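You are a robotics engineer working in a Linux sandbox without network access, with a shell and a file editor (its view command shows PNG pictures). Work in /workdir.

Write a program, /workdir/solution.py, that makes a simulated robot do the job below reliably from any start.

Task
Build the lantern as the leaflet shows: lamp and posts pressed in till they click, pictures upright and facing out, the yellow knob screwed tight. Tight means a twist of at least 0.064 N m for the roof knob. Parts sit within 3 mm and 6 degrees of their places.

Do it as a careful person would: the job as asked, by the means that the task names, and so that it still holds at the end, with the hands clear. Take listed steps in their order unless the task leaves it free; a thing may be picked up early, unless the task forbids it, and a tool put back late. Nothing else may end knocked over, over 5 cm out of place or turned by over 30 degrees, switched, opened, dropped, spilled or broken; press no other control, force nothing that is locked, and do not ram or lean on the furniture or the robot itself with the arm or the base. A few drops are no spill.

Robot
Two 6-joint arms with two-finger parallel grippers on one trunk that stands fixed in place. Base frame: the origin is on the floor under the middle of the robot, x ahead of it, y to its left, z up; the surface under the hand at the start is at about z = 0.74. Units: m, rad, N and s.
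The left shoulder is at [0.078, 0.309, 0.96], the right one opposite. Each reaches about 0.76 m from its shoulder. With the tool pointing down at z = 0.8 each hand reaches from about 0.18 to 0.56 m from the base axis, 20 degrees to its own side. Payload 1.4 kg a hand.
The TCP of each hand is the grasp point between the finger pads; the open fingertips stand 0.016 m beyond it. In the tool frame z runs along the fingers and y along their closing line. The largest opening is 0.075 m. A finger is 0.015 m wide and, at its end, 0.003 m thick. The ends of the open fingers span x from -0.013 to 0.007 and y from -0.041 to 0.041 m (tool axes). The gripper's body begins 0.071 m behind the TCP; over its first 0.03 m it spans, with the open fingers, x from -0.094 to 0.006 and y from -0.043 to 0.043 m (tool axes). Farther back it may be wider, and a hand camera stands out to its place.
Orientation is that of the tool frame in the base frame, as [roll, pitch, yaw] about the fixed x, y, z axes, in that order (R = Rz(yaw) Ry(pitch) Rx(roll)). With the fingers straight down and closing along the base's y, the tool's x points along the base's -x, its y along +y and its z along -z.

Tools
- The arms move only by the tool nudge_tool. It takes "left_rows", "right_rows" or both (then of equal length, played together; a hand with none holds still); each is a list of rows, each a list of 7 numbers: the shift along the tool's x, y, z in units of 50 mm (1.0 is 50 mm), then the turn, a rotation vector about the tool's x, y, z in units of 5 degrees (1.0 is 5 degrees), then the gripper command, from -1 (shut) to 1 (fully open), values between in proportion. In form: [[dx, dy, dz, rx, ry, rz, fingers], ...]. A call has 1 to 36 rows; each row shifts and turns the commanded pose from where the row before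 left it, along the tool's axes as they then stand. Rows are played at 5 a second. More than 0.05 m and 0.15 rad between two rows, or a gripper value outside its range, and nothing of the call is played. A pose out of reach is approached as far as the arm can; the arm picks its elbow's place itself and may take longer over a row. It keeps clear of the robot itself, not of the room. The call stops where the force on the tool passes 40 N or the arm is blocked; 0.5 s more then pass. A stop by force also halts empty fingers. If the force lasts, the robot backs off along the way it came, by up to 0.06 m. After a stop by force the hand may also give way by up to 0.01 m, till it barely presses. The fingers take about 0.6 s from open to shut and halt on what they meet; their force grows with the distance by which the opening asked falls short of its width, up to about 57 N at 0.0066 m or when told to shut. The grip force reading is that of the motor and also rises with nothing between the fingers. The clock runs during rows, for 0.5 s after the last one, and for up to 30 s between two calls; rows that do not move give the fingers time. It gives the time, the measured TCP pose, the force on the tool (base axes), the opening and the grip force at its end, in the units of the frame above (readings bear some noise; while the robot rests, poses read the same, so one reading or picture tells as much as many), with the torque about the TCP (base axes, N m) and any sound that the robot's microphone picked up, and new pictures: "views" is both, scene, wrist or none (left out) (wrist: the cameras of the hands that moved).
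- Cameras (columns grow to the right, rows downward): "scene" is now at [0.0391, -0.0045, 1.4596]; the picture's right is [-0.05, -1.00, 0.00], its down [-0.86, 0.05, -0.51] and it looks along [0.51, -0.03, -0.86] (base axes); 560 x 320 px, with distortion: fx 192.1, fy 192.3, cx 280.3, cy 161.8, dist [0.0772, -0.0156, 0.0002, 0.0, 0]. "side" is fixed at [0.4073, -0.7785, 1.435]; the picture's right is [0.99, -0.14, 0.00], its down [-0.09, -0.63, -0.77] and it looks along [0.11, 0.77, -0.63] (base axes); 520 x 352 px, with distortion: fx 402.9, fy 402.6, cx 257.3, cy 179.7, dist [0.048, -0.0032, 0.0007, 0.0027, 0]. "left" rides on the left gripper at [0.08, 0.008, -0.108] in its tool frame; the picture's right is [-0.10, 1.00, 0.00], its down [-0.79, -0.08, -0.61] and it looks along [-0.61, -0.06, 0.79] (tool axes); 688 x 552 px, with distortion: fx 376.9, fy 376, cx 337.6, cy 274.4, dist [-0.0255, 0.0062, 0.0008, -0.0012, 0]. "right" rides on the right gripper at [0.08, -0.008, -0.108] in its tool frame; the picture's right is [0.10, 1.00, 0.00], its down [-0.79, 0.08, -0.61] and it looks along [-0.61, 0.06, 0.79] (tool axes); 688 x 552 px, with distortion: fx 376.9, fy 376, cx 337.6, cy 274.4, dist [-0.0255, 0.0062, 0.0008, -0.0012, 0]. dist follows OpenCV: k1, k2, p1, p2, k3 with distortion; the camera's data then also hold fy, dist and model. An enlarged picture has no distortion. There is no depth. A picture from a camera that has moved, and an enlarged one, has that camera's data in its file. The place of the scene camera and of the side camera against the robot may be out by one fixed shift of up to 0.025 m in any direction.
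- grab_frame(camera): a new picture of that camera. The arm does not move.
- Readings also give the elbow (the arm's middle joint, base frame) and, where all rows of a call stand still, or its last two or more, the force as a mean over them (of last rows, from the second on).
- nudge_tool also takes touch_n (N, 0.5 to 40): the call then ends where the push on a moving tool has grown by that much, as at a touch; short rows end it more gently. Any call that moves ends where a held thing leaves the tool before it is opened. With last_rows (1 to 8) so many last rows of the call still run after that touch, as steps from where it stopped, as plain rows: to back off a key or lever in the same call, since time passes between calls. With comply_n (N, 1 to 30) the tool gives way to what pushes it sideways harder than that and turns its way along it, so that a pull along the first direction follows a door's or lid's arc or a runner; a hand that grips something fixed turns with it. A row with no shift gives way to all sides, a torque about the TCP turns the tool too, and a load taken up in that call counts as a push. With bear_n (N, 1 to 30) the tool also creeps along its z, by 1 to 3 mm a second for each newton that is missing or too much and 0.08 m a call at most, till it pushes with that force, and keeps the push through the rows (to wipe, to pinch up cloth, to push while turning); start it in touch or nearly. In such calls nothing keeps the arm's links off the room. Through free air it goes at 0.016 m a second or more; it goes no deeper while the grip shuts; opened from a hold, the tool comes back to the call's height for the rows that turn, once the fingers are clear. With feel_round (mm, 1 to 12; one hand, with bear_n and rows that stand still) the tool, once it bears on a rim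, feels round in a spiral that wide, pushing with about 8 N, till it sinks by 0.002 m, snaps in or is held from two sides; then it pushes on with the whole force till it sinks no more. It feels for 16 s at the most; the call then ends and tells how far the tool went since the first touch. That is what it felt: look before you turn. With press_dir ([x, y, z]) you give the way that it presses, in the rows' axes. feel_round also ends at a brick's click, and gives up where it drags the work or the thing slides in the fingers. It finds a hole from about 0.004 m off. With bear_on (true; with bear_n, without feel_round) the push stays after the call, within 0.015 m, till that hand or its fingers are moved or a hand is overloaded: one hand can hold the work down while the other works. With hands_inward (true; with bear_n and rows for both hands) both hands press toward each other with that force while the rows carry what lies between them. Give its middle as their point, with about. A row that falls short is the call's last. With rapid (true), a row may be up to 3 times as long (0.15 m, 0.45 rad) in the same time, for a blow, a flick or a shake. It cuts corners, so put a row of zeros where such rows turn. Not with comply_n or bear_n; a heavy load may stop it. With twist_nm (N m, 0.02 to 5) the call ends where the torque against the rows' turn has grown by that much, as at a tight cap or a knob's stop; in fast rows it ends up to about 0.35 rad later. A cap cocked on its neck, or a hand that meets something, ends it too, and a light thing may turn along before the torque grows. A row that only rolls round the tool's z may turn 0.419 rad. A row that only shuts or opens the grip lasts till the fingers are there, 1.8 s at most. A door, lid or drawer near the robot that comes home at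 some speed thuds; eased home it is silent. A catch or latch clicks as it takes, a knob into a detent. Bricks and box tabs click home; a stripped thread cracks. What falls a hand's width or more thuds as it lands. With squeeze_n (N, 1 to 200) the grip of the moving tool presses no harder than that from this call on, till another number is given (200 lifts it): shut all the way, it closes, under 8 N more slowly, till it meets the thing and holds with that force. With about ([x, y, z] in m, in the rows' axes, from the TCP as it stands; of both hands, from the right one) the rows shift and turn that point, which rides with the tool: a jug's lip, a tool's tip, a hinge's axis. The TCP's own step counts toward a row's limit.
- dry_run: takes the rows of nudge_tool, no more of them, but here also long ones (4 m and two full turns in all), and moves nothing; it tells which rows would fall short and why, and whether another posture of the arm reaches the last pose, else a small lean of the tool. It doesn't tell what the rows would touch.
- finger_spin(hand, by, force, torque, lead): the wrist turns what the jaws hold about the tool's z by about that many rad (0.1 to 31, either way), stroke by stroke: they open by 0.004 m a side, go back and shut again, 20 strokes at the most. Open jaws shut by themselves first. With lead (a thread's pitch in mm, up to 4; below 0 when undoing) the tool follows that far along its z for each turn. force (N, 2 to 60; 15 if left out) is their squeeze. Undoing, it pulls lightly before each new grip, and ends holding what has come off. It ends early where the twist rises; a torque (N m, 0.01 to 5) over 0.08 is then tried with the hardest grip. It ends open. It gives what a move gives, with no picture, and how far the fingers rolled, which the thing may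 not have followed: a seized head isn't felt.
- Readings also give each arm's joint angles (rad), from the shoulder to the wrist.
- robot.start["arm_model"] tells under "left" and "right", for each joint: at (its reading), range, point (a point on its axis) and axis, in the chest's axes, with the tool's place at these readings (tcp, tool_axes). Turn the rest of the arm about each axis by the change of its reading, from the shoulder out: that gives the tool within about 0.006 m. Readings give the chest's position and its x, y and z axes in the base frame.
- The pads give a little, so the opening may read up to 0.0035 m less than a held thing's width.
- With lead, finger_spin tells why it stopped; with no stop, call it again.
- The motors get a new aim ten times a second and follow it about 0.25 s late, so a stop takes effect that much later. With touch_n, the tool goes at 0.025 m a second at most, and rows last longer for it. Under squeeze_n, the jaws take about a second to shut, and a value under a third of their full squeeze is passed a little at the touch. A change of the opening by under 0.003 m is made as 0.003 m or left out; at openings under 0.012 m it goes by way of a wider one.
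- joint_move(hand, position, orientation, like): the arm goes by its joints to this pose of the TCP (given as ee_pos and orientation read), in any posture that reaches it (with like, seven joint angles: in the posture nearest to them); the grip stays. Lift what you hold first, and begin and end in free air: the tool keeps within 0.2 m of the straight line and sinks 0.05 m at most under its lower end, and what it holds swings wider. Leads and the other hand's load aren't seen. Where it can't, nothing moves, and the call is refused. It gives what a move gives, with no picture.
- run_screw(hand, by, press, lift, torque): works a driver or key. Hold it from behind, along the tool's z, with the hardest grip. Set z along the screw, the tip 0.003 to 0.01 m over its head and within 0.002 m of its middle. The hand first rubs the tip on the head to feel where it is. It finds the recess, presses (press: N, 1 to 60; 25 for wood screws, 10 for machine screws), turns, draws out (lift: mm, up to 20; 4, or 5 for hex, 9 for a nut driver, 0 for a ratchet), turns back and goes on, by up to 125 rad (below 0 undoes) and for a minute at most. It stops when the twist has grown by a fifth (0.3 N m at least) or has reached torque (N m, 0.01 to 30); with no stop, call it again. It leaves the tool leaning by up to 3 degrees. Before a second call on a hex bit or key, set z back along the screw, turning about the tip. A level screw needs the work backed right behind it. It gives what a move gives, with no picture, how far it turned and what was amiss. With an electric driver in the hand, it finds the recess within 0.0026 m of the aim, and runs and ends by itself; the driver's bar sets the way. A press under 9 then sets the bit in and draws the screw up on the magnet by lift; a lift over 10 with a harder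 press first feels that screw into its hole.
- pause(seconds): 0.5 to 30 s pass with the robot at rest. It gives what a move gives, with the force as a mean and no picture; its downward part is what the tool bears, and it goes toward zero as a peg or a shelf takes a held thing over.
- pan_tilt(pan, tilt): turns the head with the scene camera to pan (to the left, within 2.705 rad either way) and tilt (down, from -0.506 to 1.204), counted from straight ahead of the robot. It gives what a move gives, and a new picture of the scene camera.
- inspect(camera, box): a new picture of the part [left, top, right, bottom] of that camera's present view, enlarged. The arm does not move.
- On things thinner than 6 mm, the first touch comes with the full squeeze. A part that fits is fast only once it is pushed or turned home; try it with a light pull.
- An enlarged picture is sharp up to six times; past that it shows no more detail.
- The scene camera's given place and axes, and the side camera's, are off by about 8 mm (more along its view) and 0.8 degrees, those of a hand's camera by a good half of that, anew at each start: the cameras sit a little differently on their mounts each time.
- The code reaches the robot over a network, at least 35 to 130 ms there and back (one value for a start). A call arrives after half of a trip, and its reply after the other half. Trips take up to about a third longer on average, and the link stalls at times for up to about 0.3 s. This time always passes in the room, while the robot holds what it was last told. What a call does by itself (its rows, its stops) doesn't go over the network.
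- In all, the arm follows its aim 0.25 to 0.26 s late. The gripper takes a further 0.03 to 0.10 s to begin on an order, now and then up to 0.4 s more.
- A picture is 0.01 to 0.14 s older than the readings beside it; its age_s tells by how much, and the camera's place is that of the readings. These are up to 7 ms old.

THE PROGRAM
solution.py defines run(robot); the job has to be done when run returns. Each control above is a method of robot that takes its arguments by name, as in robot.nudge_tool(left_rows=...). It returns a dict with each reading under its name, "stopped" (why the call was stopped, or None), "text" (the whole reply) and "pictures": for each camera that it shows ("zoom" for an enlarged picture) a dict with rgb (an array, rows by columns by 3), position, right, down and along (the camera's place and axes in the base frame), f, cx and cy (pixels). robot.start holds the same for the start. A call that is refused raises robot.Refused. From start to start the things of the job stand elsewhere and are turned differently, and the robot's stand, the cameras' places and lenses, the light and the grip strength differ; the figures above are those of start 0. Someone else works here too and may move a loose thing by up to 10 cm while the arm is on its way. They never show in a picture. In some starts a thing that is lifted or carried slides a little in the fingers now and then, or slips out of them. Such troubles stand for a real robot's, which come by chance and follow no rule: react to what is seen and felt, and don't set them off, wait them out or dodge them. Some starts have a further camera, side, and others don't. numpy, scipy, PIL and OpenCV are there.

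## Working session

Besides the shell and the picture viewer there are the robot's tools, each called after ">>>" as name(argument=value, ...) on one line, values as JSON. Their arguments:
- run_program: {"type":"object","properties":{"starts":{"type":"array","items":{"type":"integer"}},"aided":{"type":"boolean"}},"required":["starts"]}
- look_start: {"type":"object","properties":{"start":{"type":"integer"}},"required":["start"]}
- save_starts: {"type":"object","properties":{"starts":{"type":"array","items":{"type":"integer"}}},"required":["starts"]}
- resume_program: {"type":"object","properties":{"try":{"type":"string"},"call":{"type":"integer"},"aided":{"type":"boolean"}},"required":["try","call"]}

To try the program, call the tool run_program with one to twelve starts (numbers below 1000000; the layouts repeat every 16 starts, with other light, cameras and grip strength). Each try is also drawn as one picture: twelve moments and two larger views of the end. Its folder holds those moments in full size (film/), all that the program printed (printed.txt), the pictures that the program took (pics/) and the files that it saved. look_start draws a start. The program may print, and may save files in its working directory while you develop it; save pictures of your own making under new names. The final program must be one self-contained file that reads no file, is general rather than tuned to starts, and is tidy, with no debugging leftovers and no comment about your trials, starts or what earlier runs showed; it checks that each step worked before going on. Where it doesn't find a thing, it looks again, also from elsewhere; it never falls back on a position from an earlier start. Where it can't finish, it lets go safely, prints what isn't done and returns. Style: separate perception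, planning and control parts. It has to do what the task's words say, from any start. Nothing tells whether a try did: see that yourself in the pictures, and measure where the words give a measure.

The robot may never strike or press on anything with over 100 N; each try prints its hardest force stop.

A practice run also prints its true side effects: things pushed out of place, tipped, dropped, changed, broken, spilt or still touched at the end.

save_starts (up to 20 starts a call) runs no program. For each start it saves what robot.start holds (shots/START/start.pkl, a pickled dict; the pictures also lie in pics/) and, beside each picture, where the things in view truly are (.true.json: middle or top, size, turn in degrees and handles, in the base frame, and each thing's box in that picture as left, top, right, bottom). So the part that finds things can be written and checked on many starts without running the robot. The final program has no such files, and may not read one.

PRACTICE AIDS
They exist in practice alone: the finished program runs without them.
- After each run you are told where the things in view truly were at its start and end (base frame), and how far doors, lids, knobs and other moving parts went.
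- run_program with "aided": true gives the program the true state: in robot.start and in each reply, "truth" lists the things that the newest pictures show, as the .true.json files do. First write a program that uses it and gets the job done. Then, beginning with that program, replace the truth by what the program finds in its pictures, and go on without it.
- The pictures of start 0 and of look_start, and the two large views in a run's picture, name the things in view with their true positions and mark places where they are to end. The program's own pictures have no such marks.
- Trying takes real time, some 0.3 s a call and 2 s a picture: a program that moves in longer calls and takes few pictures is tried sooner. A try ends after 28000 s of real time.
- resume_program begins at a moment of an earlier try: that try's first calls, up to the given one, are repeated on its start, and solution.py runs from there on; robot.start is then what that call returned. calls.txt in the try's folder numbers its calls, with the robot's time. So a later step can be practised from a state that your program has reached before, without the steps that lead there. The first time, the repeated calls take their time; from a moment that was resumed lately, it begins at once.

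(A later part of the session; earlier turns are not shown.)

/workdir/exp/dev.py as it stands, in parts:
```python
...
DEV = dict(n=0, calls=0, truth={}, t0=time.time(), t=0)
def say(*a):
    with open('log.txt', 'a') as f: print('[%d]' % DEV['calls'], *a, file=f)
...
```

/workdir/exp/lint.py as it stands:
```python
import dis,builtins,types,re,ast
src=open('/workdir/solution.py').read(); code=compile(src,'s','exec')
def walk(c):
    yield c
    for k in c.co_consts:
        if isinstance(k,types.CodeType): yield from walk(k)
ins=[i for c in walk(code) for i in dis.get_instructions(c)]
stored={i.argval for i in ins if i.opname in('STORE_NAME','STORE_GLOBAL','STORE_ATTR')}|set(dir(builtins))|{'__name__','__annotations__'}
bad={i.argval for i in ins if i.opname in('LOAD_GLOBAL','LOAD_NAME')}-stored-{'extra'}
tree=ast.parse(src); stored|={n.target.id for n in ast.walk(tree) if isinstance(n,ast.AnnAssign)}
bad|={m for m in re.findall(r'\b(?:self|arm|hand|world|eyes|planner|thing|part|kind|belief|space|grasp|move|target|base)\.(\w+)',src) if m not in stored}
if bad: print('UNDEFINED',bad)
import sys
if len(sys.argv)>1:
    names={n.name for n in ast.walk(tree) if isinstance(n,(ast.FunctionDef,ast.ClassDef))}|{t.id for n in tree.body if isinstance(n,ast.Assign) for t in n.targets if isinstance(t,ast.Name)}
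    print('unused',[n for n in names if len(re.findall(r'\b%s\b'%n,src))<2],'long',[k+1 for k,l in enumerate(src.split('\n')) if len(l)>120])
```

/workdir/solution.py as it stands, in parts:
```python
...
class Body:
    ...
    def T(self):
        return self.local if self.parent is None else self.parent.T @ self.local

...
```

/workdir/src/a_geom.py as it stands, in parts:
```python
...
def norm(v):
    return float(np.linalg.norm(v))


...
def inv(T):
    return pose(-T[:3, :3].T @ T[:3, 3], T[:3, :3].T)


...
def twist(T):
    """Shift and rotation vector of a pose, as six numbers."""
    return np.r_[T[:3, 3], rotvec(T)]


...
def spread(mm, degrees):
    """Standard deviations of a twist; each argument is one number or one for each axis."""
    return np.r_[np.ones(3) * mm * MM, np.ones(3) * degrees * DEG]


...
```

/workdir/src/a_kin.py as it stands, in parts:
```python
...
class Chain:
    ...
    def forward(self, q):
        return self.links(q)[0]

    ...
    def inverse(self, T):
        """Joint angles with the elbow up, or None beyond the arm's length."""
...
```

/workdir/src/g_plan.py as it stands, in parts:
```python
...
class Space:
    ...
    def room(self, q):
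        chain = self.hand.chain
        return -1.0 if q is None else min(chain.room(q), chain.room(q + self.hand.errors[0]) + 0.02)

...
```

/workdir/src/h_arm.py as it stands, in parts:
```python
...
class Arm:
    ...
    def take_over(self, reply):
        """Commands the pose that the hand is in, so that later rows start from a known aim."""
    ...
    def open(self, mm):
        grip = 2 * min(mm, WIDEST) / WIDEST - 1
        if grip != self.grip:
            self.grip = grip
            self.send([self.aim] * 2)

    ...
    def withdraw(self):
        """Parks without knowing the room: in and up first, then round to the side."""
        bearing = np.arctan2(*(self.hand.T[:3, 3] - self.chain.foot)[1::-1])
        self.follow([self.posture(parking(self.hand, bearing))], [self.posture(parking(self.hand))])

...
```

```bash
cd /workdir && cat src/f_eyes.py
```

```text
# ---------------------------------------------------------------- perception: finding and measuring things

class Sighting:
    """A fit as a measurement of a thing's frame in a camera, for the Kalman filter."""

    def __init__(self, fit, shape):
        self.fit = fit
        middle = apply(fit.pose, shape.middle)
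        ray = pose(middle, rot(unit(cross(EZ, middle)) * np.arccos(unit(middle)[2])))
        far = norm(middle) / MM
        floor = adjoint(inv(fit.pose) @ ray) * spread(0.05 + np.array([3e-4, 3e-4, 1.2e-3]) * far, 0.12)
        values, vectors = np.linalg.eigh(fit.information)
        firm = values > 1e-9 * values.max()
        self.rows = (vectors * np.sqrt(abs(values))).T[firm]
        self.rest = -(vectors.T @ fit.slope)[firm] / np.sqrt(values[firm])
        self.noise = np.eye(firm.sum()) + self.rows @ floor @ floor.T @ self.rows.T

    def terms(self, frame):
        return self.rows @ frame.J, self.rest - self.rows @ twist(inv(self.fit.pose) @ frame.T), self.noise


class Eyes:
    """Takes pictures and brings what they show into the world's belief."""

    def __init__(self, robot, world):
        self.robot, self.world, self.belief = robot, world, world.belief
        self.lenses = {}
        self.table = None

    def picture(self, camera):
        self.lenses[camera] = View(camera, self.robot.grab_frame(camera=camera)['pictures'][camera])
        return self.lenses[camera]

    def close_up(self, camera, points, margin):
        """An enlarged picture of these points, or None if they are out of sight."""
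        lens = self.lenses[camera]
        local = apply(inv(self.world.cameras[camera].T), points)
        local = np.vstack([local - (margin, margin, 0), local + (margin, margin, 0)])
        pixels = lens.project(local)
        if local[:, 2].min() < 0.01 or not lens.holds(pixels).any():
            return None
        low, high = np.clip(pixels.min(0), 0, lens.size), np.clip(pixels.max(0), 0, lens.size)
        finest = max(1 / 6, lens.f / local[:, 2].mean() / 7000)
        size = lens.size * np.clip(((high - low) / lens.size).max(), finest, 1)
        corner = np.clip((low + high - size) / 2, 0, lens.size - size)
        if size[0] > 0.85 * lens.size[0]:
            return self.picture(camera)
        box = np.r_[corner, corner + size].astype(int).tolist()
        return View(camera, self.robot.inspect(camera=camera, box=box)['pictures']['zoom'])

    def look(self, camera, things, margin=8 * MM):
        """Measures these things in one enlarged picture; tells for each whether it was seen."""
        corners = np.vstack([apply(thing.T, thing.kind.bulk.corners) for thing in things])
        view = self.close_up(camera, corners, margin)
        return [view and self.measure(view, thing) for thing in things]

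    def covers(self, view, thing):
        """What may hide a thing: shapes, their poses in the camera and a margin."""
        back = inv(self.world.cameras[view.camera].T)
        covers = [(other.kind.shape, back @ other.T, 0.5 * MM) for other in self.world.known() if other is not thing]
        for side, hand in self.world.hands.items():
            own = side == view.camera
            covers += [(shape, back @ T, (1.2 if own else 4) * MM)
                       for shape, T in hand.pieces(hand.q)[:2 if own else None]]
        return covers

    def fit(self, view, shape, guess, covariance, covers):
        """The best fit near a guess, searching as far as its covariance allows."""
        middle = apply(guess, shape.middle)
        scale = view.f / max(middle[2], 0.05)
        lever = adjoint(pose(-middle) @ guess)[:2]
        doubt = 3 * np.sqrt(np.linalg.eigvalsh(lever @ covariance @ lever.T).max())
        swing = 2 * shape.radius * np.sqrt(min(covariance[3, 3], covariance[4, 4]) + 1e-4)
        loose = covariance + np.diag(spread(1, 1) ** 2)
        covers = [cover for cover in covers if in_line(shape, guess, *cover[:2], doubt + swing)]
        starts = [guess]
        if doubt > 3 * MM:
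            starts.insert(0, slide(view, shape, [guess], min(doubt * scale, 220), covers)[1])
        reach = np.clip((min(doubt, 3 * MM) + min(swing, 3 * MM)) * scale, 4, 28)
        refine = partial(Fit, view, shape, guess, loose, covers=covers)
        fits = [refine(reach, start=start) for start in starts]
        fits += [refine(min(reach, 9), start=fit.pose) for fit in fits if fit.share < 0.9]
        best = max(fits, key=lambda fit: fit.count)
        depths = [refine(4.5, start=pose(unit(best.pose[:3, 3]) * step * MM) @ best.pose) for step in (-2.5, 2.5)]
        return max(depths + [best], key=lambda fit: fit.count + 3 * (fit is best))

    def take(self, sighting, frame, gate=45):
        """Puts a sighting of frame() into the belief unless it contradicts it."""
        H, residual, noise = sighting.terms(frame())
        if self.belief.surprise(H, residual, noise) > gate:
            return False
        for blur in (400, 20):
            if residual @ np.linalg.solve(noise, residual) > 10 * blur:
                self.belief.update(H, residual, noise * blur)
                H, residual, noise = sighting.terms(frame())
        self.belief.update(H, residual, noise)
        return True

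    def measure(self, view, thing, share=0.55):
        """Refines a thing's place from a picture; False if it is not there, None if that can't be told."""
        camera, shape = self.world.cameras[view.camera], thing.kind.shape
        seen = thing.frame(camera)
        corners = apply(seen.T, shape.corners)
        if corners[:, 2].min() < 0.01 or view.holds(view.project(corners)).mean() < 0.3:
            return None
        fit = self.fit(view, shape, seen.T, self.belief.covariance(seen), self.covers(view, thing))
        if fit.share < share or fit.count < 25:
            return None if fit.match.outline.sum() < 0.5 * shape.visible_edges(seen.T)[1].sum() else False
        sighting = Sighting(fit, shape)
        if self.take(sighting, lambda: thing.frame(camera)):
            return True
        if fit.share < 0.8:
            return False
        thing.loosen(spread(2, 2), pose(thing.middle))
        return self.take(sighting, lambda: thing.frame(camera))

    def mount_head(self):
        """Turns the head to the table and finds the table's outline; returns the picture."""
        view = self.lenses['scene'] = View('scene', self.robot.pan_tilt(pan=0.0, tilt=1.0)['pictures']['scene'])
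        self.world.cameras['scene'] = Body(self.belief, view.pose, spread(16, 0.8))
        wood = cv2.morphologyEx(self.wooden(view).astype(np.uint8), cv2.MORPH_OPEN, np.ones((5, 5)))
        labels = cv2.connectedComponents(wood)[1]
        largest = np.bincount(labels.ravel(), wood.ravel()).argmax()
        self.table = ConvexHull(SPOTS[labels == largest][:, :2]).equations
        return view

    def wooden(self, view):
        """Which of the spots show bare wood to the head camera."""
        pixels = view.project(apply(inv(self.world.cameras['scene'].T), SPOTS))
        return view.holds(pixels) & (likeness(view.colours(pixels), 'wood') > 0.4)

    def mount_wrist(self, side):
        """Finds how a camera sits on its hand from the outline of the open fingers."""
        hand, view = self.world.hands[side], self.picture(side)
        if side not in self.world.cameras:
            self.world.cameras[side] = Body(self.belief, inv(hand.chain.forward(hand.q)) @ view.pose,
                                            spread(4.5, 0.4), hand)
        camera, shape = self.world.cameras[side], fingers(round(hand.width / MM))
        seen = camera.frame(hand).inverse()
        fit = self.fit(view, shape, seen.T, self.belief.covariance(seen), [(PALM, seen.T, 6 * MM)])
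        return fit.share > 0.7 and self.take(Sighting(fit, shape), lambda: camera.frame(hand).inverse())

    def patches(self, view, kind, covers):
        """Spots on the table that show a kind's paint and belong to nothing else."""
        cell = 3 * MM
        x, y = np.mgrid[0.15:0.85:cell, -0.66:0.66:cell]
        spots = np.dstack([x, y, np.full(x.shape, TABLE + apply(kind.rests[0], kind.shape.middle)[2])])
        local = apply(inv(self.world.cameras[view.camera].T), spots)
        pixels = view.project(local)
        paint = likeness(view.colours(pixels), kind.paint) * view.holds(pixels)
        painted = paint > 0.3
        for shape, T, grow in covers:
            painted[painted] = ~shape.hides(T, 1.5 * local[painted], grow + 2 * MM)
        narrow, wide = (cv2.GaussianBlur((paint * painted).astype(np.float32), (0, 0), size * kind.shape.radius / cell)
                        for size in (0.35, 0.9))
        inset = -(spots[..., :2] @ self.table[:, :2].T + self.table[:, 2]).max(-1)
        score = (narrow - wide) * (inset > 0.015)
        found = []
        while len(found) < 6 and score.max() > 0.03:
            peak = np.unravel_index(score.argmax(), score.shape)
            found.append(spots[peak])
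            score[np.hypot(x - x[peak], y - y[peak]) < 1.2 * kind.shape.radius] = 0
        return found

    def guesses(self, view, kind, spot, step):
        """Poses in the camera of a thing that rests at a spot, for each of its ways and turns."""
        back = inv(self.world.cameras[view.camera].T)
        return [back @ pose([*spot[:2], TABLE]) @ turn(EZ * yaw * DEG) @ way for way in kind.rests
                for yaw in np.arange(0, 360 / (1 if tilt_of(way) > 0.2 else kind.sides), step)
                if kind is not LEAFLET or np.cos(yaw * DEG) > 0.5]

    def find(self, view, thing, kind=None):
        """Searches a picture for a thing that rests anywhere on the table."""
        kind, thing.known = kind or thing.kind, False
        camera, shape = self.world.cameras[view.camera], kind.shape
        covers = self.covers(view, thing)
        rough, fits = [], []
        for spot in self.patches(view, kind, covers):
            guesses = self.guesses(view, kind, spot, 10 if shape.radius > 0.06 else 30)
            reach = (0.5 * shape.radius + 5 * MM) * view.f / guesses[0][2, 3]
            rough.append(slide(view, shape, guesses, reach, covers))
        for _, T in sorted(rough, key=lambda item: -item[0])[:3]:
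            spot = apply(camera.T @ T, shape.middle)
            close = self.close_up(view.camera, apply(camera.T @ T, shape.corners), 15 * MM + 0.15 * shape.radius)
            if close is not None:
                fits.append(self.best_rest(close, kind, spot, covers))
                if fits[-1].merit > 0.7:
                    break
        fit = max(fits, key=lambda fit: fit.merit, default=None)
        if fit is None or fit.merit < 0.58:
            return False
        before = thing.T
        thing.put(camera.frame() @ fit.pose)
        thing.loosen(spread(30, 15), pose(thing.middle))
        self.take(Sighting(fit, shape), lambda: thing.frame(camera))
        thing.rest()
        if tilt_of(thing.T) < 0.2:
            turned = yaw_of(thing.T) - yaw_of(before)
            thing.put(thing.frame() @ turn(EZ * (wrap(turned, 2 * np.pi / kind.sides) - turned)))
        thing.known = True
        return True

    def best_rest(self, view, kind, spot, covers):
        """The best fit among all the ways a thing can rest at a spot."""
        camera, shape = self.world.cameras[view.camera], kind.shape
        guesses = self.guesses(view, kind, spot, 6 if shape.radius > 0.06 else 15)
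        scale = view.f / guesses[0][2, 3]
        covers = [cover for cover in covers if in_line(shape, guesses[0], *cover[:2], 0.03)]
        slid = sorted((slide(view, shape, [guess], (10 * MM + 0.15 * shape.radius) * scale, covers)
                       for guess in guesses), key=lambda item: -item[0])
        fits = []
        for (_, T), roll in product(slid[:4], (0, 30, 60) if kind is LAMP else (0,)):
            T = T @ turn(EZ * roll * DEG)
            seen = camera.frame().inverse() @ (camera.T @ T)
            level = adjoint(inv(camera.T @ T) @ pose(spot)) * spread((4, 4, 2), (2, 2, 8))
            covariance = self.belief.covariance(seen) + level @ level.T + np.diag(spread(0, (0, 0, 10)) ** 2)
            fit = Fit(view, shape, T, covariance, np.clip(0.12 * shape.radius * scale, 5, 14), covers)
            fits.append(Fit(view, shape, T, covariance, 5, covers, fit.pose))
        return max(fits, key=lambda fit: fit.merit)

    def find_racked(self, view, rack, things):
        """Finds a full rack, and a thing in each of its slots."""
        if not self.find(view, rack, filled(rack.kind, things[0].kind)):
            return False
        for thing, slot in zip(things, rack.kind.slots):
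            thing.put(Frame(slot), rack)
            thing.loosen(spread((0.5, 0.5, 0.3), 1), thing.T)
            thing.known = True
        return True

    def find_pictures(self, panels):
        """Turns each panel's frame so that its y points out of the face that bears the picture."""
        view = self.close_up('scene', [panel.middle for panel in panels], 70 * MM)
        face = np.array([(x, 0, z) for x in range(-26, 27, 2) for z in range(24, 80, 2)]) * MM
        for panel in panels:
            seen = panel.frame(self.world.cameras['scene']).T
            colours = view.colours(view.project(apply(seen, face)))
            printed = np.mean(abs(colours / np.median(colours + 1, axis=0) - 1).max(1) > 0.2) > 0.1
            say('  picture', np.mean(abs(colours / np.median(colours + 1, axis=0) - 1).max(1) > 0.2))
            if printed != (inv(seen)[1, 3] > 0):
                panel.put(panel.frame(panel.parent) @ QUARTERS[2], panel.parent)

    def in_sight(self, camera, T, points, margin):
        """Which points a camera at T has in its picture, and which of them no thing hides."""
        local, lens = apply(inv(T), points), self.lenses[camera]
        inside = lens.holds(lens.project(local), 10)
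        if camera != 'scene':
            inside &= local[:, 1] < -0.15 * local[:, 2]
        clear = inside.copy()
        for thing in self.world.known():
            clear[clear] = ~thing.kind.bulk.hides(inv(T) @ thing.T, local[clear], margin)
        return inside, clear

    def map_table(self, view):
        """Notes for each spot how far it is from the table's edge and from anything foreign."""
        inside, clear = self.in_sight('scene', self.world.cameras['scene'].T, SPOTS.reshape(-1, 3), 12 * MM)
        table = (inside & (self.wooden(view).ravel() | ~clear)).reshape(SPOTS.shape[:2]).astype(np.uint8)
        self.world.elbow_room = cv2.distanceTransform(cv2.medianBlur(table, 3), cv2.DIST_L2, 5) * 0.01
```

```bash
cd /workdir && cat src/g_plan.py; cat exp/dev.py; cat build.sh lg.sh
```

```text
# ---------------------------------------------------------------- planning

class Setback(Exception):
    """A step went wrong in a way that may be put right by trying again."""


ROBOT_STAND = Shape([Solid(block((-150, 165), 860, (0, 900))), Solid(block((-100, 10), 100, (900, 1500)))])
LINK_SKINS = [link.skin(45 * MM) for link in LINKS]
APPROACH = 45 * MM
HOVER = 14 * MM
SITE_RADIUS = 0.1


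def is_upright(T):
    return T[2, 2] > 0.8


class Space:
    """The room round one hand, with the other as it stands now or as it will when parked."""

    def __init__(self, world, hand, without=(), parked=False):
        self.hand = hand
        other = next(other for other in world.hands.values() if other is not hand)
        placed = [(thing.kind.bulk, thing.T) for thing in world.known() if thing not in without]
        placed += other.pieces(other.inverse(parking(other)) if parked else other.q)
        self.obstacles = [(shape, inv(T), apply(T, shape.middle)) for shape, T in placed + [(ROBOT_STAND, np.eye(4))]]
        self.costs = {}

    def gaps(self, points, horizon=0.06):
        """How far each point is from the table and from all things."""
        gap = np.minimum(points[:, 2] - TABLE, horizon)
        for shape, back, middle in self.obstacles:
            near = ((points - middle) ** 2).sum(1) < (shape.radius + horizon) ** 2
            if near.any():
                gap[near] = np.minimum(gap[near], shape.distance(apply(back, points[near])))
        return gap

    def slack(self, q, opening, load=np.zeros((0, 3)), margin=2 * MM):
        """The arm's clearance as a share of what it needs, which grows away from the fingertips."""
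        T, links = self.hand.limbs(q)
        skin = hand_skin(round(opening))
        arm = np.vstack([apply(link, points) for link, points in zip(links[1:], LINK_SKINS[1:])])
        need = margin + np.r_[0.045 * np.linalg.norm(skin - FINGER_END.mean(0), axis=1), np.zeros(len(load)),
                              np.full(len(arm), 12 * MM)]
        return float((self.gaps(np.vstack([apply(T, skin), apply(T, load), arm])) / need).min())

    def room(self, q):
        chain = self.hand.chain
        return -1.0 if q is None else min(chain.room(q), chain.room(q + self.hand.errors[0]) + 0.02)

    def cost(self, T, opening, rise):
        """How awkward it is to work at T and to come down to it from that high; infinite if it can't be done."""
        key = T.tobytes(), opening, rise
        if key not in self.costs:
            postures = [self.hand.inverse(T), self.hand.inverse(raised(T, rise))]
            room = min(map(self.room, postures))
            slack = min(self.slack(q, opening) for q in postures) if room > 0.04 else 0
            self.costs[key] = 0.1 / room + 1 / slack ** 3 if slack > 0.95 else np.inf
        return self.costs[key]

    def lifted(self, q, height, inward=0.0):
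        """A posture like q with the hand at least that high and drawn in that far."""
        chain = self.hand.chain
        p = chain.forward(q)[:3, 3]
        target = np.r_[p[:2] - inward * unit((p - chain.foot)[:2]), max(height, p[2])]
        for _ in range(8):
            miss = np.clip(target - chain.forward(q)[:3, 3], -0.05, 0.05)
            rows = chain.jacobian(q) * np.array([1, 1, 1, 0.1, 0.1, 0.1])[:, None]
            q = q + np.linalg.solve(rows.T @ rows + 1e-3 * np.eye(6), rows[:3].T @ miss)
            q = np.clip(q, chain.range[:, 0] + 0.12, chain.range[:, 1] - 0.12)
        return q

    def route(self, start, goal, opening, load, margin):
        """Postures to pass on the way from start to goal."""
        ends = [(self.hand.forward(q), 0.8 * self.slack(q, opening, load, margin) - 0.1) for q in (start, goal)]

        def clear(a, b):
            steps = int(abs(b - a).max() / 0.04) + 2
            for s in np.random.default_rng(0).permutation(steps) + 1:
                q = a + (b - a) * s / steps
                T = self.hand.forward(q)
                need = min([1.0] + [slack + distance_between(T, end) / 0.05 for end, slack in ends])
                if self.slack(q, opening, load, margin) < need:
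                    return False
            return True

        low = min(end[2, 3] for end, _ in ends)
        ways = [[]] + [[(start, low + rise, inward), (goal, low + rise, inward)]
                       for inward in (0, 0.08, 0.16) for rise in np.arange(0.03, 0.32, 0.04)]
        ways += [[(start, low + rise, 0), (start, low + rise, 0.12), (goal, low + rise, 0.12), (goal, low + rise, 0)]
                 for rise in np.arange(0.05, 0.36, 0.05)]
        for way in ways:
            path = [start] + [self.lifted(*via) for via in way] + [goal]
            if all(clear(a, b) for a, b in zip(path, path[1:])):
                return path[1:]
        raise Setback('no free way for the %s arm' % self.hand.side)


def distance_between(A, B):
    step = twist(inv(A) @ B)
    return norm(step[:3]) + 0.1 * norm(step[3:])


@dataclass
class Grasp:
    """A tool pose that takes a part, the part's width there and how much wider the fingers open, in mm."""
    tool: np.ndarray
    width: float
    cost: float
    gape: float = 14


def tilted(closing, down, tilt):
    """Tool axes for a closing line; below zero tilt the camera's side is down."""
    z = rot(closing * tilt * DEG) @ down
    return np.array([cross(closing, z), closing, z]).T


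def upright_grasps(kind, T):
    axis = T[:3, 2]
    for k, tilt in product(range(kind.sides), (0,) if kind is KNOB else (-40, -30, -20, -10, 0, 10, 20)):
        R = tilted(T[:3, :3] @ rot(EZ * k * 2 * np.pi / kind.sides) @ EY, -axis, tilt)
        side = cross(axis, R[:, 1])
        aside = (8 + 0.4 * tilt) * MM * (kind is PANEL) - R @ PAD @ side * (kind is not KNOB)
        p = T[:3, 3] + axis * (kind.floor * MM - (FINGER_END @ R.T @ axis).min()) + side * aside
        yield Grasp(pose(p, R), kind.width, abs(tilt - kind.tilt) / 40)


def lying_grasps(kind, T, tilts=(-52, -47, -35, -20, 0, 15, 30, 35)):
    axis = T[:3, 2]
    across = unit(cross(EZ, axis))
    down = cross(across, axis)
    for sign, tilt in product((1, -1), tilts):
        R = tilted(sign * across, down, tilt)
        end = FINGER_END @ R.T
        p = T[:3, 3] + axis * (kind.floor * MM - (end @ axis).min()) + down * (kind.bite * MM - (end @ down).max())
        yield Grasp(pose(p, R), kind.width, abs(tilt) / 150)
        if kind.ends:
            low, high, past = kind.ends
            R = tilted(sign * axis, down, tilt)
            p = T[:3, 3] + (axis * (low + high) / 2 + R[:, 2] * past) * MM - R @ FINGER_END.mean(0)
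            yield Grasp(pose(p, R), high - low, 0.8 + abs(tilt) / 150)


def cramped_grasps(kind, T):
    """Narrow and skewed grasps, good enough to get a lying part out of a tight spot."""
    for grasp in lying_grasps(kind, T, (-45, -30, -15, -7, 0, 7, 15, 30)):
        for bank, skew in product((-12, -6, 0, 6, 12), (-12, 0, 12)):
            yield Grasp(grasp.tool @ pose(PAD) @ turn(np.array([bank, 0, skew]) * DEG) @ pose(-PAD), grasp.width,
                        grasp.cost + (abs(bank) + abs(skew)) / 30, 8 + abs(skew) / 4)


def grasps(kind, T):
    return upright_grasps(kind, T) if is_upright(T) else lying_grasps(kind, T)


def leans(kind, grasp):
    """A grasp, and for a panel also with the lean that its slot allows, which lengthens the reach."""
    return [replace(grasp, tool=grasp.tool @ turn(EX * lean * DEG), cost=grasp.cost + abs(lean) / 4)
            for lean in ((0, -4, 4) if kind is PANEL else (0,))]


def footing(T):
    """A part's frame without the roll that it has when it lies."""
    if is_upright(T):
        return T
    across = unit(cross(EZ, T[:3, 2]))
    return pose(T[:3, 3], np.array([cross(across, T[:3, 2]), across, T[:3, 2]]).T)


def squared_up(kind, hold):
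    """How a part sits in the tool once the pads have centred and aligned it."""
    closing, middle = hold[1, :3], np.zeros(3)
    if kind.ends and abs(closing[2]) > 0.7:
        middle = EZ * np.mean(kind.ends[:2]) * MM
    normal = unit(closing * (1, 1, 0) if kind.ends and not middle.any() else closing.round())
    hold = pose(PAD) @ turn(cross(hold[:3, :3] @ normal, EY)) @ pose(-PAD) @ hold
    return pose(-EY * apply(hold, middle)[1]) @ hold


def setting(kind, goal, hold):
    """The tool pose that brings a held part to its goal; the knob may be let go leaning, as it rights itself."""
    tool = goal @ inv(hold)
    if kind is KNOB and is_upright(goal):
        tilt = angle_about(tool[:3, 1], -EZ, tool[:3, 2])
        lean = np.clip(np.clip(tilt, -47 * DEG, 30 * DEG) - tilt, -14 * DEG, 14 * DEG)
        pivot = pose(goal[:3, 3])
        tool = raised(pivot @ turn(tool[:3, 1] * lean) @ inv(pivot) @ tool, abs(lean) * kind.width / 2 * MM)
    return tool


@dataclass
class Move:
    """One hand takes a part by a grasp and brings it to a goal."""
    cost: float = np.inf
    hand: Hand = None
    grasp: Grasp = None
    goal: np.ndarray = None
    final: bool = True


def cheapest(moves):
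    return min(moves, key=lambda move: move.cost, default=Move())


class Transfer:
    """Plans how to bring a part to one of its goals with a single grasp."""

    def __init__(self, spaces, kind, goals, rise=0.0):
        self.spaces, self.kind, self.goals, self.rise = spaces, kind, goals, max(rise + HOVER, 30 * MM)
        self.endings = {}

    def ending(self, space, hold, width):
        """The best goal for a part held that way."""
        tools = [(setting(self.kind, goal, hold), goal) for goal in self.goals]
        return cheapest(Move(space.cost(tool, width + 10, self.rise), space.hand, None, goal)
                        for tool, goal in tools if tool[2, 2] < -0.45)

    def direct(self, T, options=grasps):
        best = Move()
        for space, plain in product(self.spaces, options(self.kind, T)):
            hold = inv(plain.tool) @ T
            key = space, (hold.round(3) + 0.0).tobytes()
            for grasp in leans(self.kind, plain):
                if key in self.endings and self.endings[key].cost + grasp.cost >= best.cost:
                    continue
                cost = grasp.cost + space.cost(grasp.tool, grasp.width + grasp.gape, APPROACH)
                if cost < best.cost:
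                    if key not in self.endings:
                        self.endings[key] = self.ending(space, hold, grasp.width)
                    end = self.endings[key]
                    best = cheapest([best, replace(end, cost=end.cost + cost, grasp=grasp)])
        return best


class Planner:
    """Chooses grasps, resting places, viewpoints and the building site."""

    def __init__(self, world):
        self.world = world
        self.site = None

    def free_spots(self, load, radius, count=10):
        """Well spread, roomy spots on the table that one of the arms reaches with ease."""
        grid = SPOTS[self.world.elbow_room > max(0.06, radius - 0.01)]
        gap = np.full(len(grid), radius + 0.08)
        for thing in self.world.known():
            if thing not in load:
                gap = np.minimum(gap, flat_distance(grid, thing))
        if self.site is not None:
            gap = np.minimum(gap, np.linalg.norm(grid - self.site, axis=1) - SITE_RADIUS)
        reach = np.min([abs(np.linalg.norm((grid - hand.chain.foot)[:, :2], axis=1) - 0.35)
                        for hand in self.world.hands.values()], axis=0)
        merit = np.where(gap > radius + 15 * MM, gap - 0.4 * reach - 0.15 * grid[:, 1] ** 2, -np.inf)
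        spots = []
        while len(spots) < count and np.isfinite(merit).any():
            spots.append(grid[merit.argmax()])
            merit[np.linalg.norm(grid - spots[-1], axis=1) < 0.075] = -np.inf
        return spots

    def resting_places(self, thing, way=None, turns=12):
        """Poses on the free table for a part that rests in the given way, or as it does now."""
        if way is None:
            way = pose([*-thing.middle[:2], -TABLE]) @ thing.T
        radius = np.linalg.norm(apply(way, thing.kind.bulk.corners)[:, :2], axis=1).max()
        return [pose(spot) @ turn(EZ * k * 2 * np.pi / turns) @ way
                for spot in self.free_spots([thing], radius) for k in range(turns)]

    def spaces(self, thing):
        return [Space(self.world, hand, self.world.with_riders(thing), True) for hand in self.world.hands.values()]

    def first_of_two(self, thing, onward):
        """The best direct move, or the first of two with a rest on the table between them."""
        best = onward.direct(thing.T)
        if best.cost > 4 and thing.parent is None:
            stages = [(onward.direct(T).cost, T) for T in self.resting_places(thing)]
            for cost, T in sorted(stages, key=lambda stage: stage[0]):
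                if cost + 2.5 >= best.cost:
                    break
                first = Transfer(onward.spaces, thing.kind, [T]).direct(thing.T)
                best = cheapest([best, replace(first, cost=first.cost + cost + 0.5, final=False)])
        return best

    def next_move(self, thing, goals, rise=0.0):
        """The first move of the best way to one of the goals."""
        spaces, kind = self.spaces(thing), thing.kind
        onward = Transfer(spaces, kind, goals, rise)
        best = self.first_of_two(thing, onward)
        if best.cost > 6 and kind is LAMP and not is_upright(thing.T):
            stages = [T for T in self.resting_places(thing, at(0, 0, LAMP.depth)) if onward.direct(T).cost < 3]
            detour = self.first_of_two(thing, Transfer(spaces, kind, stages))
            best = cheapest([best, replace(detour, cost=detour.cost + 3, final=False)])
        if not np.isfinite(best.cost) and not is_upright(thing.T):
            anywhere = Transfer(spaces, kind, self.resting_places(thing, turns=6))
            best = replace(anywhere.direct(thing.T, cramped_grasps), final=False)
        if not np.isfinite(best.cost):
            raise Setback('no way to bring the %s to its place' % kind.name)
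        return best

    def nearest_hand(self, point):
        return min(self.world.hands.values(), key=lambda hand: norm(hand.chain.foot - point))

    def choose_site(self):
        """Where to build: near enough to the arm that lifts panels over the posts, and clear of the racks."""
        world = self.world
        grid = SPOTS[world.elbow_room > 0.065]
        to_panels, to_posts = (np.linalg.norm((grid - self.nearest_hand(rack.middle).chain.foot)[:, :2], axis=1)
                               for rack in (world.panel_rack, world.post_rack))
        cost = ((to_panels - 0.305) / 0.02) ** 2 + (np.maximum(to_posts - 0.44, 0) / 0.04) ** 2
        for thing in (world.leaflet, world.post_rack, world.panel_rack, world.stand):
            if thing.known:
                wanted = SITE_RADIUS + (0.01 if thing is world.stand else 0.04)
                cost += (np.maximum(wanted - flat_distance(grid, thing), 0) / 0.015) ** 2
        cost += (np.maximum(0.09 - world.elbow_room[world.elbow_room > 0.065], 0) / 0.015) ** 2
        self.site = grid[cost.argmin()]

    def viewpoints(self, hand, point, margin, ranges=(0.24, 0.32, 0.42)):
        """Free postures from which the hand's camera sees a point above its fingertips."""
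        space, mount = Space(self.world, hand, parked=True), self.world.cameras[hand.side].local
        bearing = np.arctan2(*(point - hand.chain.foot)[1::-1])
        postures = []
        for yaw, tilt, bank in product((-80, -40, 0, 40, 80), (5, 25, 45, 60), (-20, 0, 20)):
            R = rot(EZ * bearing) @ rot(-EY * tilt * DEG) @ rot(EX * bank * DEG) @ rot(EZ * yaw * DEG) @ DOWN
            for far in ranges:
                q = hand.inverse(pose(point - R @ apply(mount, far * unit([0, -0.36, 1])), R))
                if space.room(q) > 0.15 and space.slack(q, 75, margin=margin) > 1:
                    postures.append(q)
                    break
        return postures


DOWN = np.diag([-1.0, 1.0, -1.0])


def flat_distance(points, thing):
    """Distance of points from a thing's outline on the table."""
    edges = ConvexHull(apply(thing.T, thing.kind.bulk.corners)[:, :2]).equations
    return (points[..., :2] @ edges[:, :2].T + edges[:, 2]).max(-1)


def parking(hand, bearing=None):
    """The tool pose in which a hand waits: drawn in, high and swung to its own side."""
    bearing = np.sign(hand.chain.foot[1]) * 45 * DEG if bearing is None else bearing
    return pose([*hand.chain.foot[:2], 0], rot(EZ * bearing)) @ pose([0.25, 0, 1.02], rot(-EY * 15 * DEG) @ DOWN)


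class Fitting:
    """A part and its seat on another: of the given seats, the one nearest to a pose."""

    def __init__(self, part, target, seats, near):
        self.part, self.target = part, target
        self.seat = min(seats, key=lambda seat: distance_between(target.T @ seat, near))
        self.entry = part.kind.depth * MM

    def tool(self, height):
        """The tool pose that holds the part this high over its seat."""
        return raised(self.target.T @ self.seat, height) @ inv(self.part.local)

    def foot(self):
        """The held part's lowest point, in the tool's frame."""
        return apply(self.part.local, self.part.kind.feet.mean(0))

    def miss(self):
        return inv(self.target.T @ self.seat) @ self.part.T

    def height(self):
        return self.miss()[2, 3]

    def aside(self):
        """How far the part's foot is from being over its seat, at its worst corner."""
        feet = self.part.kind.feet
        return abs(apply(self.miss(), feet) - feet)[:, :2].max()

    def entered(self):
        return self.part.known and self.height() < self.entry - 3 * MM and self.aside() < 3 * MM

    def seated(self):
        return norm(self.miss()[:3, 3]) < 2.5 * MM and tilt_of(self.miss()) < 3 * DEG


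POST_SEATS = [quarter @ at(CORNER, CORNER, 0) @ spin for quarter in QUARTERS for spin in QUARTERS]
# A panel's picture faces along its y, so outward in these seats.
PANEL_SEATS = [quarter @ at(0, CORNER, 0) for quarter in QUARTERS]
ROOF_SEATS = [quarter @ at(0, 0, POST_HEIGHT - SKIRT) for quarter in QUARTERS]
KNOB_SEATS = [turn(EZ * k * 30 * DEG) @ at(0, 0, BOSS) for k in range(12)]


def vacant(seats, things):
    """The seats that none of these things is fitted in."""
    return [seat for seat in seats
            if all(norm((thing.local - seat)[:3, 3]) > 20 * MM for thing in things if thing.fitted)]


# ================================================================ DEV
import pickle, time, traceback, os
np.set_printoptions(precision=1, suppress=True, linewidth=220)
DEV = dict(n=0, calls=0, truth={}, t0=time.time(), t=0)
def say(*a):
    with open('log.txt', 'a') as f: print('[%d]' % DEV['calls'], *a, file=f)
def _draw(view, m, T):
    im = view.rgb.copy()
    if len(m.local):
        e, _ = m.errors(T)
        for p, w, ee in zip(view.project(apply(T, m.local)), m.weight, e):
            c = (0, 255, 0) if w > 0 and abs(ee) < 1.2 else (255, 0, 255) if w > 0 else (0, 80, 255)
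            if abs(p).max() < 5000: cv2.circle(im, tuple((p * 16).round().astype(int).tolist()), 14, c, -1, cv2.LINE_AA, 4)
    return im
def _save(tag, view, fit, extra):
    DEV['n'] += 1
    name = 'v%03d_%s_%s' % (DEV['n'], view.camera, tag.replace(' ', ''))
    cv2.imwrite(name + '.jpg', _draw(view, fit.match, fit.pose)[:, :, ::-1], [1, 85])
    DEV.setdefault('fits', {})[DEV['n']] = dict(tag=tag, camera=view.camera, f=view.f, centre=view.centre, pose=view.pose, shot=view.shot, result=fit.pose, **extra)
    return name[:4]
def _names(covers):
    names = {id(v.shape): k + '.shape' for k, v in globals().items() if isinstance(v, Kind)}
    names.update({id(PALM): 'PALM', id(CAMERA_MOUNT): 'CAMERA_MOUNT'}); names.update({id(l): 'LINKS[%d]' % i for i, l in enumerate(LINKS)})
    return [(names.get(id(s)) or 'fingers(%d)' % round(2 * (s.corners[:, 1].max() / MM - FINGER_SECTIONS[-1][3])), T, g) for s, T, g in covers]
def hook(cls, name):
    def deco(f):
        old = getattr(cls, name)
        setattr(cls, name, lambda *a, **k: f(old, *a, **k))
    return deco
@hook(View, '__init__')
def _(old, self, camera, picture):
    old(self, camera, picture); self.shot = DEV['shot'] = DEV.get('shot', 0) + 1
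    if KEEP: DEV.setdefault('shots', {})[self.shot] = cv2.imencode('.jpg', self.rgb, [1, 97, cv2.IMWRITE_JPEG_SAMPLING_FACTOR, cv2.IMWRITE_JPEG_SAMPLING_FACTOR_444])[1].tobytes()
@hook(Eyes, 'fit')
def _(old, self, view, shape, guess, covariance, covers):
    f = old(self, view, shape, guess, covariance, covers); DEV['fit'] = (f, dict(guess=guess, cov=covariance, covers=_names(covers))); return f
@hook(Belief, 'surprise')
def _(old, *a):
    s = old(*a); DEV.setdefault('su', []).append(round(s)); return s
@hook(Eyes, 'measure')
def _(old, self, view, thing, *a, **k):
    DEV['fit'] = None; DEV['su'] = []; C = self.world.cameras[view.camera].T
    ok = old(self, view, thing, *a, **k)
    if DEV['fit']:
        f, ex = DEV['fit']; d = twist(inv(ex['guess']) @ f.pose); R = (C @ f.pose)[:3, :3]
        say('   ', _save(thing.kind.name, view, f, ex), view.camera, thing.kind.name, 'ok' if ok else 'NOT SEEN', '%.2f/%d' % (f.share, f.count), DEV['su'], R @ d[:3] / MM, R @ d[3:] / DEG)
    return ok
@hook(Eyes, 'mount_wrist')
def _(old, self, side):
    DEV['su'] = []; ok = old(self, side); f, ex = DEV['fit']
    say('   ', _save('fingers', f.match.view, f, ex), 'mount', side, ok, '%.2f' % f.share, DEV['su']); return ok
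@hook(Eyes, 'best_rest')
def _(old, self, view, kind, spot, covers):
    f = old(self, view, kind, spot, covers); T = self.world.cameras[view.camera].T
    say('   ', _save('find' + kind.name, view, f, dict(spot=spot, cam=T, covers=_names(covers))), 'find', view.camera, kind.name, '%.2f/%d' % (f.share, f.count), apply(T @ f.pose, kind.shape.middle) / MM, 'yaw %.0f tilt %.0f' % (yaw_of(T @ f.pose) / DEG, tilt_of(T @ f.pose) / DEG))
    return f
@hook(Arm, 'glide')
def _(old, self, postures, *a, **k):
    try: return old(self, postures, *a, **k)
    finally:
        point = DEV.get('point', PAD); T = self.hand.forward(postures[-1]); DEV.setdefault('tries', []).append((apply(self.hand.T, point) - apply(T, point)) / MM)
        if VERBOSE: say('      glide', len(postures), DEV['tries'][-1], 'dq', ((self.hand.q - postures[-1]) * 1e3).round().astype(int), 'lag', (self.lag() * 1e3).round().astype(int))
@hook(Arm, 'push')
def _(old, self, force, point, *a, **k):
    T = self.hand.T; r = old(self, force, point, *a, **k)
    say('      push', force, (apply(self.hand.T, point) - apply(T, point)) / MM)
    return r
VERBOSE = False
@hook(Arm, 'settle')
def _(old, self, T, tolerance, point=PAD, *a, **k):
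    DEV['point'] = point; DEV['tries'] = []; r = old(self, T, tolerance, point, *a, **k); DEV['point'] = PAD
    if DEV['tries']: say('    settle', np.linalg.norm(np.array(DEV['tries'])[:, :2], axis=1), (apply(self.hand.T, point) - apply(T, point)) / MM, rotvec(self.hand.T @ inv(T)) / DEG)
    return r
@hook(Planner, 'next_move')
def _(old, self, thing, *a, **k):
    t = time.time(); m = old(self, thing, *a, **k); g = m.grasp.tool
    say('  PLAN %s from %s %s w%.0f c=%.1f tilt %.0f yaw %.0f -> %s %s %.1fs' % (thing.kind.name, thing.middle / MM, m.hand.side, m.grasp.width, m.cost, angle_about(g[:3, 1], -EZ, g[:3, 2]) / DEG, np.arctan2(-g[0, 1], g[1, 1]) / DEG, m.goal[:3, 3] / MM, '' if m.final else 'STAGE', time.time() - t))
    return m
@hook(Setback, '__init__')
def _(old, self, *a): old(self, *a); say('  SETBACK', a[0][:80])
class Spy:
    def __init__(self, robot): DEV['robot'] = robot
    def __reduce__(self): return (str, ('robot',))
    def __getattr__(self, name):
        robot = DEV['robot']; f = getattr(robot, name)
        if name in ('start', 'Refused'): return f
        def call(**k):
            DEV['calls'] += 1
            try: r = f(**k)
            except robot.Refused as e: say('REFUSED', name, e); raise
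            DEV['t'] = r.get('t', DEV['t']); DEV['last'] = r
            if name not in ('inspect', 'grab_frame', 'pan_tilt'):
                odd = [l for l in r['text'].split('\n') if l.split(':')[0] not in robot.start and 'allow' not in l and 'mean' not in l and 'queeze' not in l]
                if odd or r['stopped']: say('    >>', name, [l[:90] for l in odd])
            return r
        return call
def truth(b, *names):
    r = DEV['robot'].grab_frame(camera='scene'); DEV['calls'] += 1
    for t in r.get('truth', {}).get('things', []) if isinstance(r.get('truth'), dict) else r.get('truth', []):
        if not names or any(n in t['name'] for n in names):
            near = min(b.world.known(), key=lambda th: norm(th.middle - t['centre']) + (th.kind.name != t['name'].split()[-1]))
            say('    TRUTH', t['name'], np.array(t['centre']) / MM, t.get('yaw'), t.get('tilt'), 'mine off', (near.middle - t['centre']) / MM, '%.1f' % (yaw_of(near.T) / DEG))
class _P(pickle.Pickler):
    def persistent_id(self, o):
        if isinstance(o, Spy): return 'Spy'
        if isinstance(o, Kind): return next(k for k, v in globals().items() if v is o)
        if isinstance(o, type) and globals().get(o.__name__) is o and o.__module__ == Spy.__module__: return o.__name__
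class _U(pickle.Unpickler):
    def persistent_load(self, k): return Spy(DEV['robot']) if k == 'Spy' else globals()[k]
def checkpoint(b, index):
    for v in b.eyes.lenses.values(): v.blurs = {}; v.rgb = v.rgb[:2, :2]
    _P(open('state_%d.pkl' % DEV['calls'], 'wb')).dump((b, index, DEV['calls']))
def run(robot):
    first = 0
    if RESUME:
        DEV['robot'] = robot; b, first, DEV['calls'] = _U(open(RESUME, 'rb')).load()
    else: b = Builder(Spy(robot))
    try:
        for i, (name, step) in list(enumerate(b.steps()))[first:LAST]:
            say('STEP', i, name, 'real %.0fs' % (time.time() - DEV['t0']))
            if i: checkpoint(b, i)
            if hasattr(b, 'attempt'):
                if not b.attempt(step): say('GAVE UP', name); break
            else: step()
        else: say("ALL DONE"); checkpoint(b, LAST)
        if 'extra' in globals(): extra(b)
        if 'truth' in robot.start: truth(b)
    except Exception: traceback.print_exc(file=__import__('sys').stdout)
    print('END real %.0fs cpu %.0fs' % (time.time() - DEV['t0'], time.process_time()))
    pickle.dump(DEV.get('fits'), open('fits.pkl', 'wb'))
    for k, v in DEV.get('shots', {}).items(): open('s%03d.bin' % k, 'wb').write(v)
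#!/bin/bash
# usage: build.sh final | build.sh [LAST] [RESUME file] [extra file]
cd /workdir
if [ "$1" = final ]; then cat src/*.py > solution.py; exit; fi
cat src/*.py exp/dev.py $3 > solution.py
echo "LAST=${1:-99}; RESUME='${2:+/workdir/$2}'; KEEP=True" >> solution.py
python exp/lint.py
#!/bin/bash
# usage: lg.sh RUN FROMSTEP [TOSTEP]  -- log without the plain good sightings
f=$(ls -d /workdir/runs/$1*)/log.txt
sed -n "/STEP $2 /,/STEP ${3:-99} /p" $f | grep -v " ok 0\.[6-9].* \[[0-9]\] \| ok 1\.00.* \[[0-9]\] " | sed 's/  */ /g; s/\[ /[/g; s/ \]/]/g' | cut -c1-150
```

```bash
cd /workdir && grep -h -B2 -A1 "REFUSED\|would meet" runs/*/log.txt runs/*/printed.txt 2>/dev/null | cut -c1-300 | head -20; ls exp; ls -t exp/*.py | head -5; tail -60 solution.py | head -70
```

```text
[650]     v056 right knob ok 0.87/114 [4] [-0.4 -0.5 -0. ] [-0.1 -0.4 -0. ]
[651]     >> nudge_tool ['right hand out of reach, approached as far as the arm can: row 2 (row 2: the arm would mee']
[652] REFUSED joint_move it found no way there; nothing moved
[652]   SETBACK the right arm was stopped: out of reach
arm.py
colors.py
dbg.py
dev.py
dims.py
e1.py
e2.py
e3.py
e4.py
e5.py
e6.py
ed.py
fb.py
fd.py
ff.py
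ff2.py
fk.py
fr.py
k.py
kin0.py
lib.py
lint.py
meas.py
p4.py
p5.py
rf.py
st.py
t_cal.py
t_noway.py
t_site.py
tw.py
x1.py
x2.py
exp/x2.py
exp/dev.py
exp/dbg.py
exp/st.py
exp/x1.py
        def call(**k):
            DEV['calls'] += 1
            try: r = f(**k)
            except robot.Refused as e: say('REFUSED', name, e); raise
            DEV['t'] = r.get('t', DEV['t']); DEV['last'] = r
            if name not in ('inspect', 'grab_frame', 'pan_tilt'):
                odd = [l for l in r['text'].split('\n') if l.split(':')[0] not in robot.start and 'allow' not in l and 'mean' not in l and 'queeze' not in l]
                if odd or r['stopped']: say('    >>', name, [l[:90] for l in odd])
            return r
        return call
def truth(b, *names):
    r = DEV['robot'].grab_frame(camera='scene'); DEV['calls'] += 1
    for t in r.get('truth', {}).get('things', []) if isinstance(r.get('truth'), dict) else r.get('truth', []):
        if not names or any(n in t['name'] for n in names):
            near = min(b.world.known(), key=lambda th: norm(th.middle - t['centre']) + (th.kind.name != t['name'].split()[-1]))
            say('    TRUTH', t['name'], np.array(t['centre']) / MM, t.get('yaw'), t.get('tilt'), 'mine off', (near.middle - t['centre']) / MM, '%.1f' % (yaw_of(near.T) / DEG))
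class _P(pickle.Pickler):
    def persistent_id(self, o):
        if isinstance(o, Spy): return 'Spy'
        if isinstance(o, Kind): return next(k for k, v in globals().items() if v is o)
        if isinstance(o, type) and globals().get(o.__name__) is o and o.__module__ == Spy.__module__: return o.__name__
class _U(pickle.Unpickler):
    def persistent_load(self, k): return Spy(DEV['robot']) if k == 'Spy' else globals()[k]
def checkpoint(b, index):
    for v in b.eyes.lenses.values(): v.blurs = {}; v.rgb = v.rgb[:2, :2]
    _P(open('state_%d.pkl' % DEV['calls'], 'wb')).dump((b, index, DEV['calls']))
def run(robot):
    first = 0
    if RESUME:
        DEV['robot'] = robot; b, first, DEV['calls'] = _U(open(RESUME, 'rb')).load()
    else: b = Builder(Spy(robot))
    try:
        for i, (name, step) in list(enumerate(b.steps()))[first:LAST]:
            say('STEP', i, name, 'real %.0fs' % (time.time() - DEV['t0']))
            if i: checkpoint(b, i)
            if hasattr(b, 'attempt'):
                if not b.attempt(step): say('GAVE UP', name); break
            else: step()
        else: say("ALL DONE"); checkpoint(b, LAST)
        if 'extra' in globals(): extra(b)
        if 'truth' in robot.start: truth(b)
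    except Exception: traceback.print_exc(file=__import__('sys').stdout)
    print('END real %.0fs cpu %.0fs' % (time.time() - DEV['t0'], time.process_time()))
    pickle.dump(DEV.get('fits'), open('fits.pkl', 'wb'))
    for k, v in DEV.get('shots', {}).items(): open('s%03d.bin' % k, 'wb').write(v)
def tk():
    r = DEV['robot'].grab_frame(camera='scene'); DEV['calls'] += 1
    T=r.get('truth'); T=T.get('things') if isinstance(T,dict) else T
    say('   truth',[(t['name'][-4:],t['centre'],t['yaw'],t['tilt']) for t in T if t['name'][-4:] in ('knob','roof','base')])
def extra(b):
    w=b.world; p=min(w.panels,key=lambda p:p.middle[0])
    arm,goal=b.fetch(p,lambda:[w.base.T@s for s in PANEL_SEATS],.092)
    f=Fitting(p,w.base,PANEL_SEATS,goal); arm.travel(arm.posture(f.tool(f.entry+HOVER))); b.watch(arm,f)
    b.eyes.look('scene',[p,w.base,*w.posts])
    hh=w.hands['left']; a=b.arms[hh]; a.open(75); c=apply(p.T,(0,0,.02))
    P=b.planner.viewpoints(hh,c,25*MM,(.22,.27,.33)); mount=w.cameras['left'].local
    P=[q for q in P if Space(w,hh).slack(q,75,margin=.02)>1]
    q=max(P,key=lambda q:abs(unit((hh.forward(q)@mount)[:3,3]-c)@p.T[:3,1]))
    a.travel(q,20*MM); b.eyes.look('left',[p],15*MM)
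LAST=9; RESUME='/workdir/runs/027_start0/state_242.pkl'; KEEP=True
```

```bash
cd /workdir && f=$(grep -l "would mee" runs/*/log.txt); echo $f; d=$(dirname $f); ls $d | grep -v "^[vs][0-9]" ; grep -n "would meet" -r $d --include=*.txt --include=*.json | cut -c1-600 | head -3; tail -5 $d/calls.txt | cut -c1-300; cat exp/x1.py
```

```text
runs/033_start0/log.txt
calls.txt
film
film.png
fits.pkl
log.txt
pics
printed.txt
solution.py
state_616.pkl
696 1529.8 s nudge_tool
697 1532.6 s nudge_tool
698 1532.7 s grab_frame
699 1534.2 s nudge_tool
700 1534.3 s grab_frame
def extra(b):
    arm=b.arms[b.world.hands['left']]; h=arm.hand; ch=arm.chain; rng=np.random.default_rng(1)
    T=pose((.33,-.05,.88),rot(EZ*-50*DEG)@rot(-EY*20*DEG)@DOWN)
    arm.take_over(b.robot.pause(seconds=.5))
    arm.travel(arm.posture(T)); q0=h.q.copy(); arm.ease(ch.forward(q0)); tip=(.03,0,.08)
    P=dict(lin3=np.r_[.5,np.linspace(1,0,4),0],lin8=np.r_[.5,np.linspace(1,0,9),0],lin16=np.r_[.5,np.linspace(1,0,17),0],quad=np.r_[.5,np.linspace(1,0,11)**2,0],dith=np.r_[np.linspace(.8,0,13)*(-1)**np.arange(13),0],
      dith2=np.r_[np.repeat(np.linspace(.7,0.1,8)*(-1)**np.arange(8),2),0,0])
    up=np.linalg.solve(ch.jacobian(q0,apply(ch.forward(q0),tip)),[0,0,12,0,0,0]); say(up); E=np.eye(6)
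    for tag,amp,names in (('J4',E[3]*45,P),('J3',E[2]*30,P),('up+J1',up+E[0]*20,('lin8','lin16','quad')),('all',np.array([20,-40,-25,45,0,0]),P)):
        for name in names:
            O=[];X=[]
            for i in range(8):
                qa=q0+rng.uniform(-4e-3,4e-3,6)*(abs(amp)>10); q=h.q
                arm.send([ch.forward(qa+amp*1e-3*s) for s in P[name]])
                O.append((qa-h.q)*1e3); X.append(rot(EZ*55*DEG)@(apply(ch.forward(h.q),tip)-apply(ch.forward(qa),tip))*1e3)
            say(tag,name,'lag',np.mean(O,0)[:5],'sd',np.std(O,0)[:5],'tip',np.std(X,0))
```

```bash
cd /workdir && cat > exp/x3.py <<'E'
def extra(b):
    arm=b.arms[b.world.hands['right']]; h=arm.hand; ch=arm.chain; rng=np.random.default_rng(1)
    for a in b.arms.values(): a.take_over(b.robot.pause(seconds=.5)); a.withdraw()
    say(ch.range*100); out=[]
    while len(out)<500:
        q=rng.uniform(ch.range[:,0]+.05,ch.range[:,1]-.05); q[0]=rng.uniform(-1,1.5); T=ch.forward(q)
        if T[2,3]<.75 or T[2,3]>1.15 or T[2,2]>-.3 or ch.room(q)<.04 or norm((T[:3,3]-ch.foot)[:2])<.1: continue
        q2=ch.inverse(T)
        if q2 is None or norm(q2-q)>.01: continue
        aims=[arm.aim]+[ch.forward(x) for x in np.linspace(h.q,q,13)[1:]]
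        rows=[(twist(inv(a)@c)/spread(50,5)).tolist()+[1] for a,c in zip(aims,aims[1:])]
        try: t=DEV['robot'].dry_run(right_rows=rows)['text']
        except Exception as e: t='EXC '+str(e)
        out.append((q,T,t))
    pickle.dump(out,open('dry.pkl','wb'))
E
./build.sh 0 "" exp/x3.py
```

```text
(no output)
```

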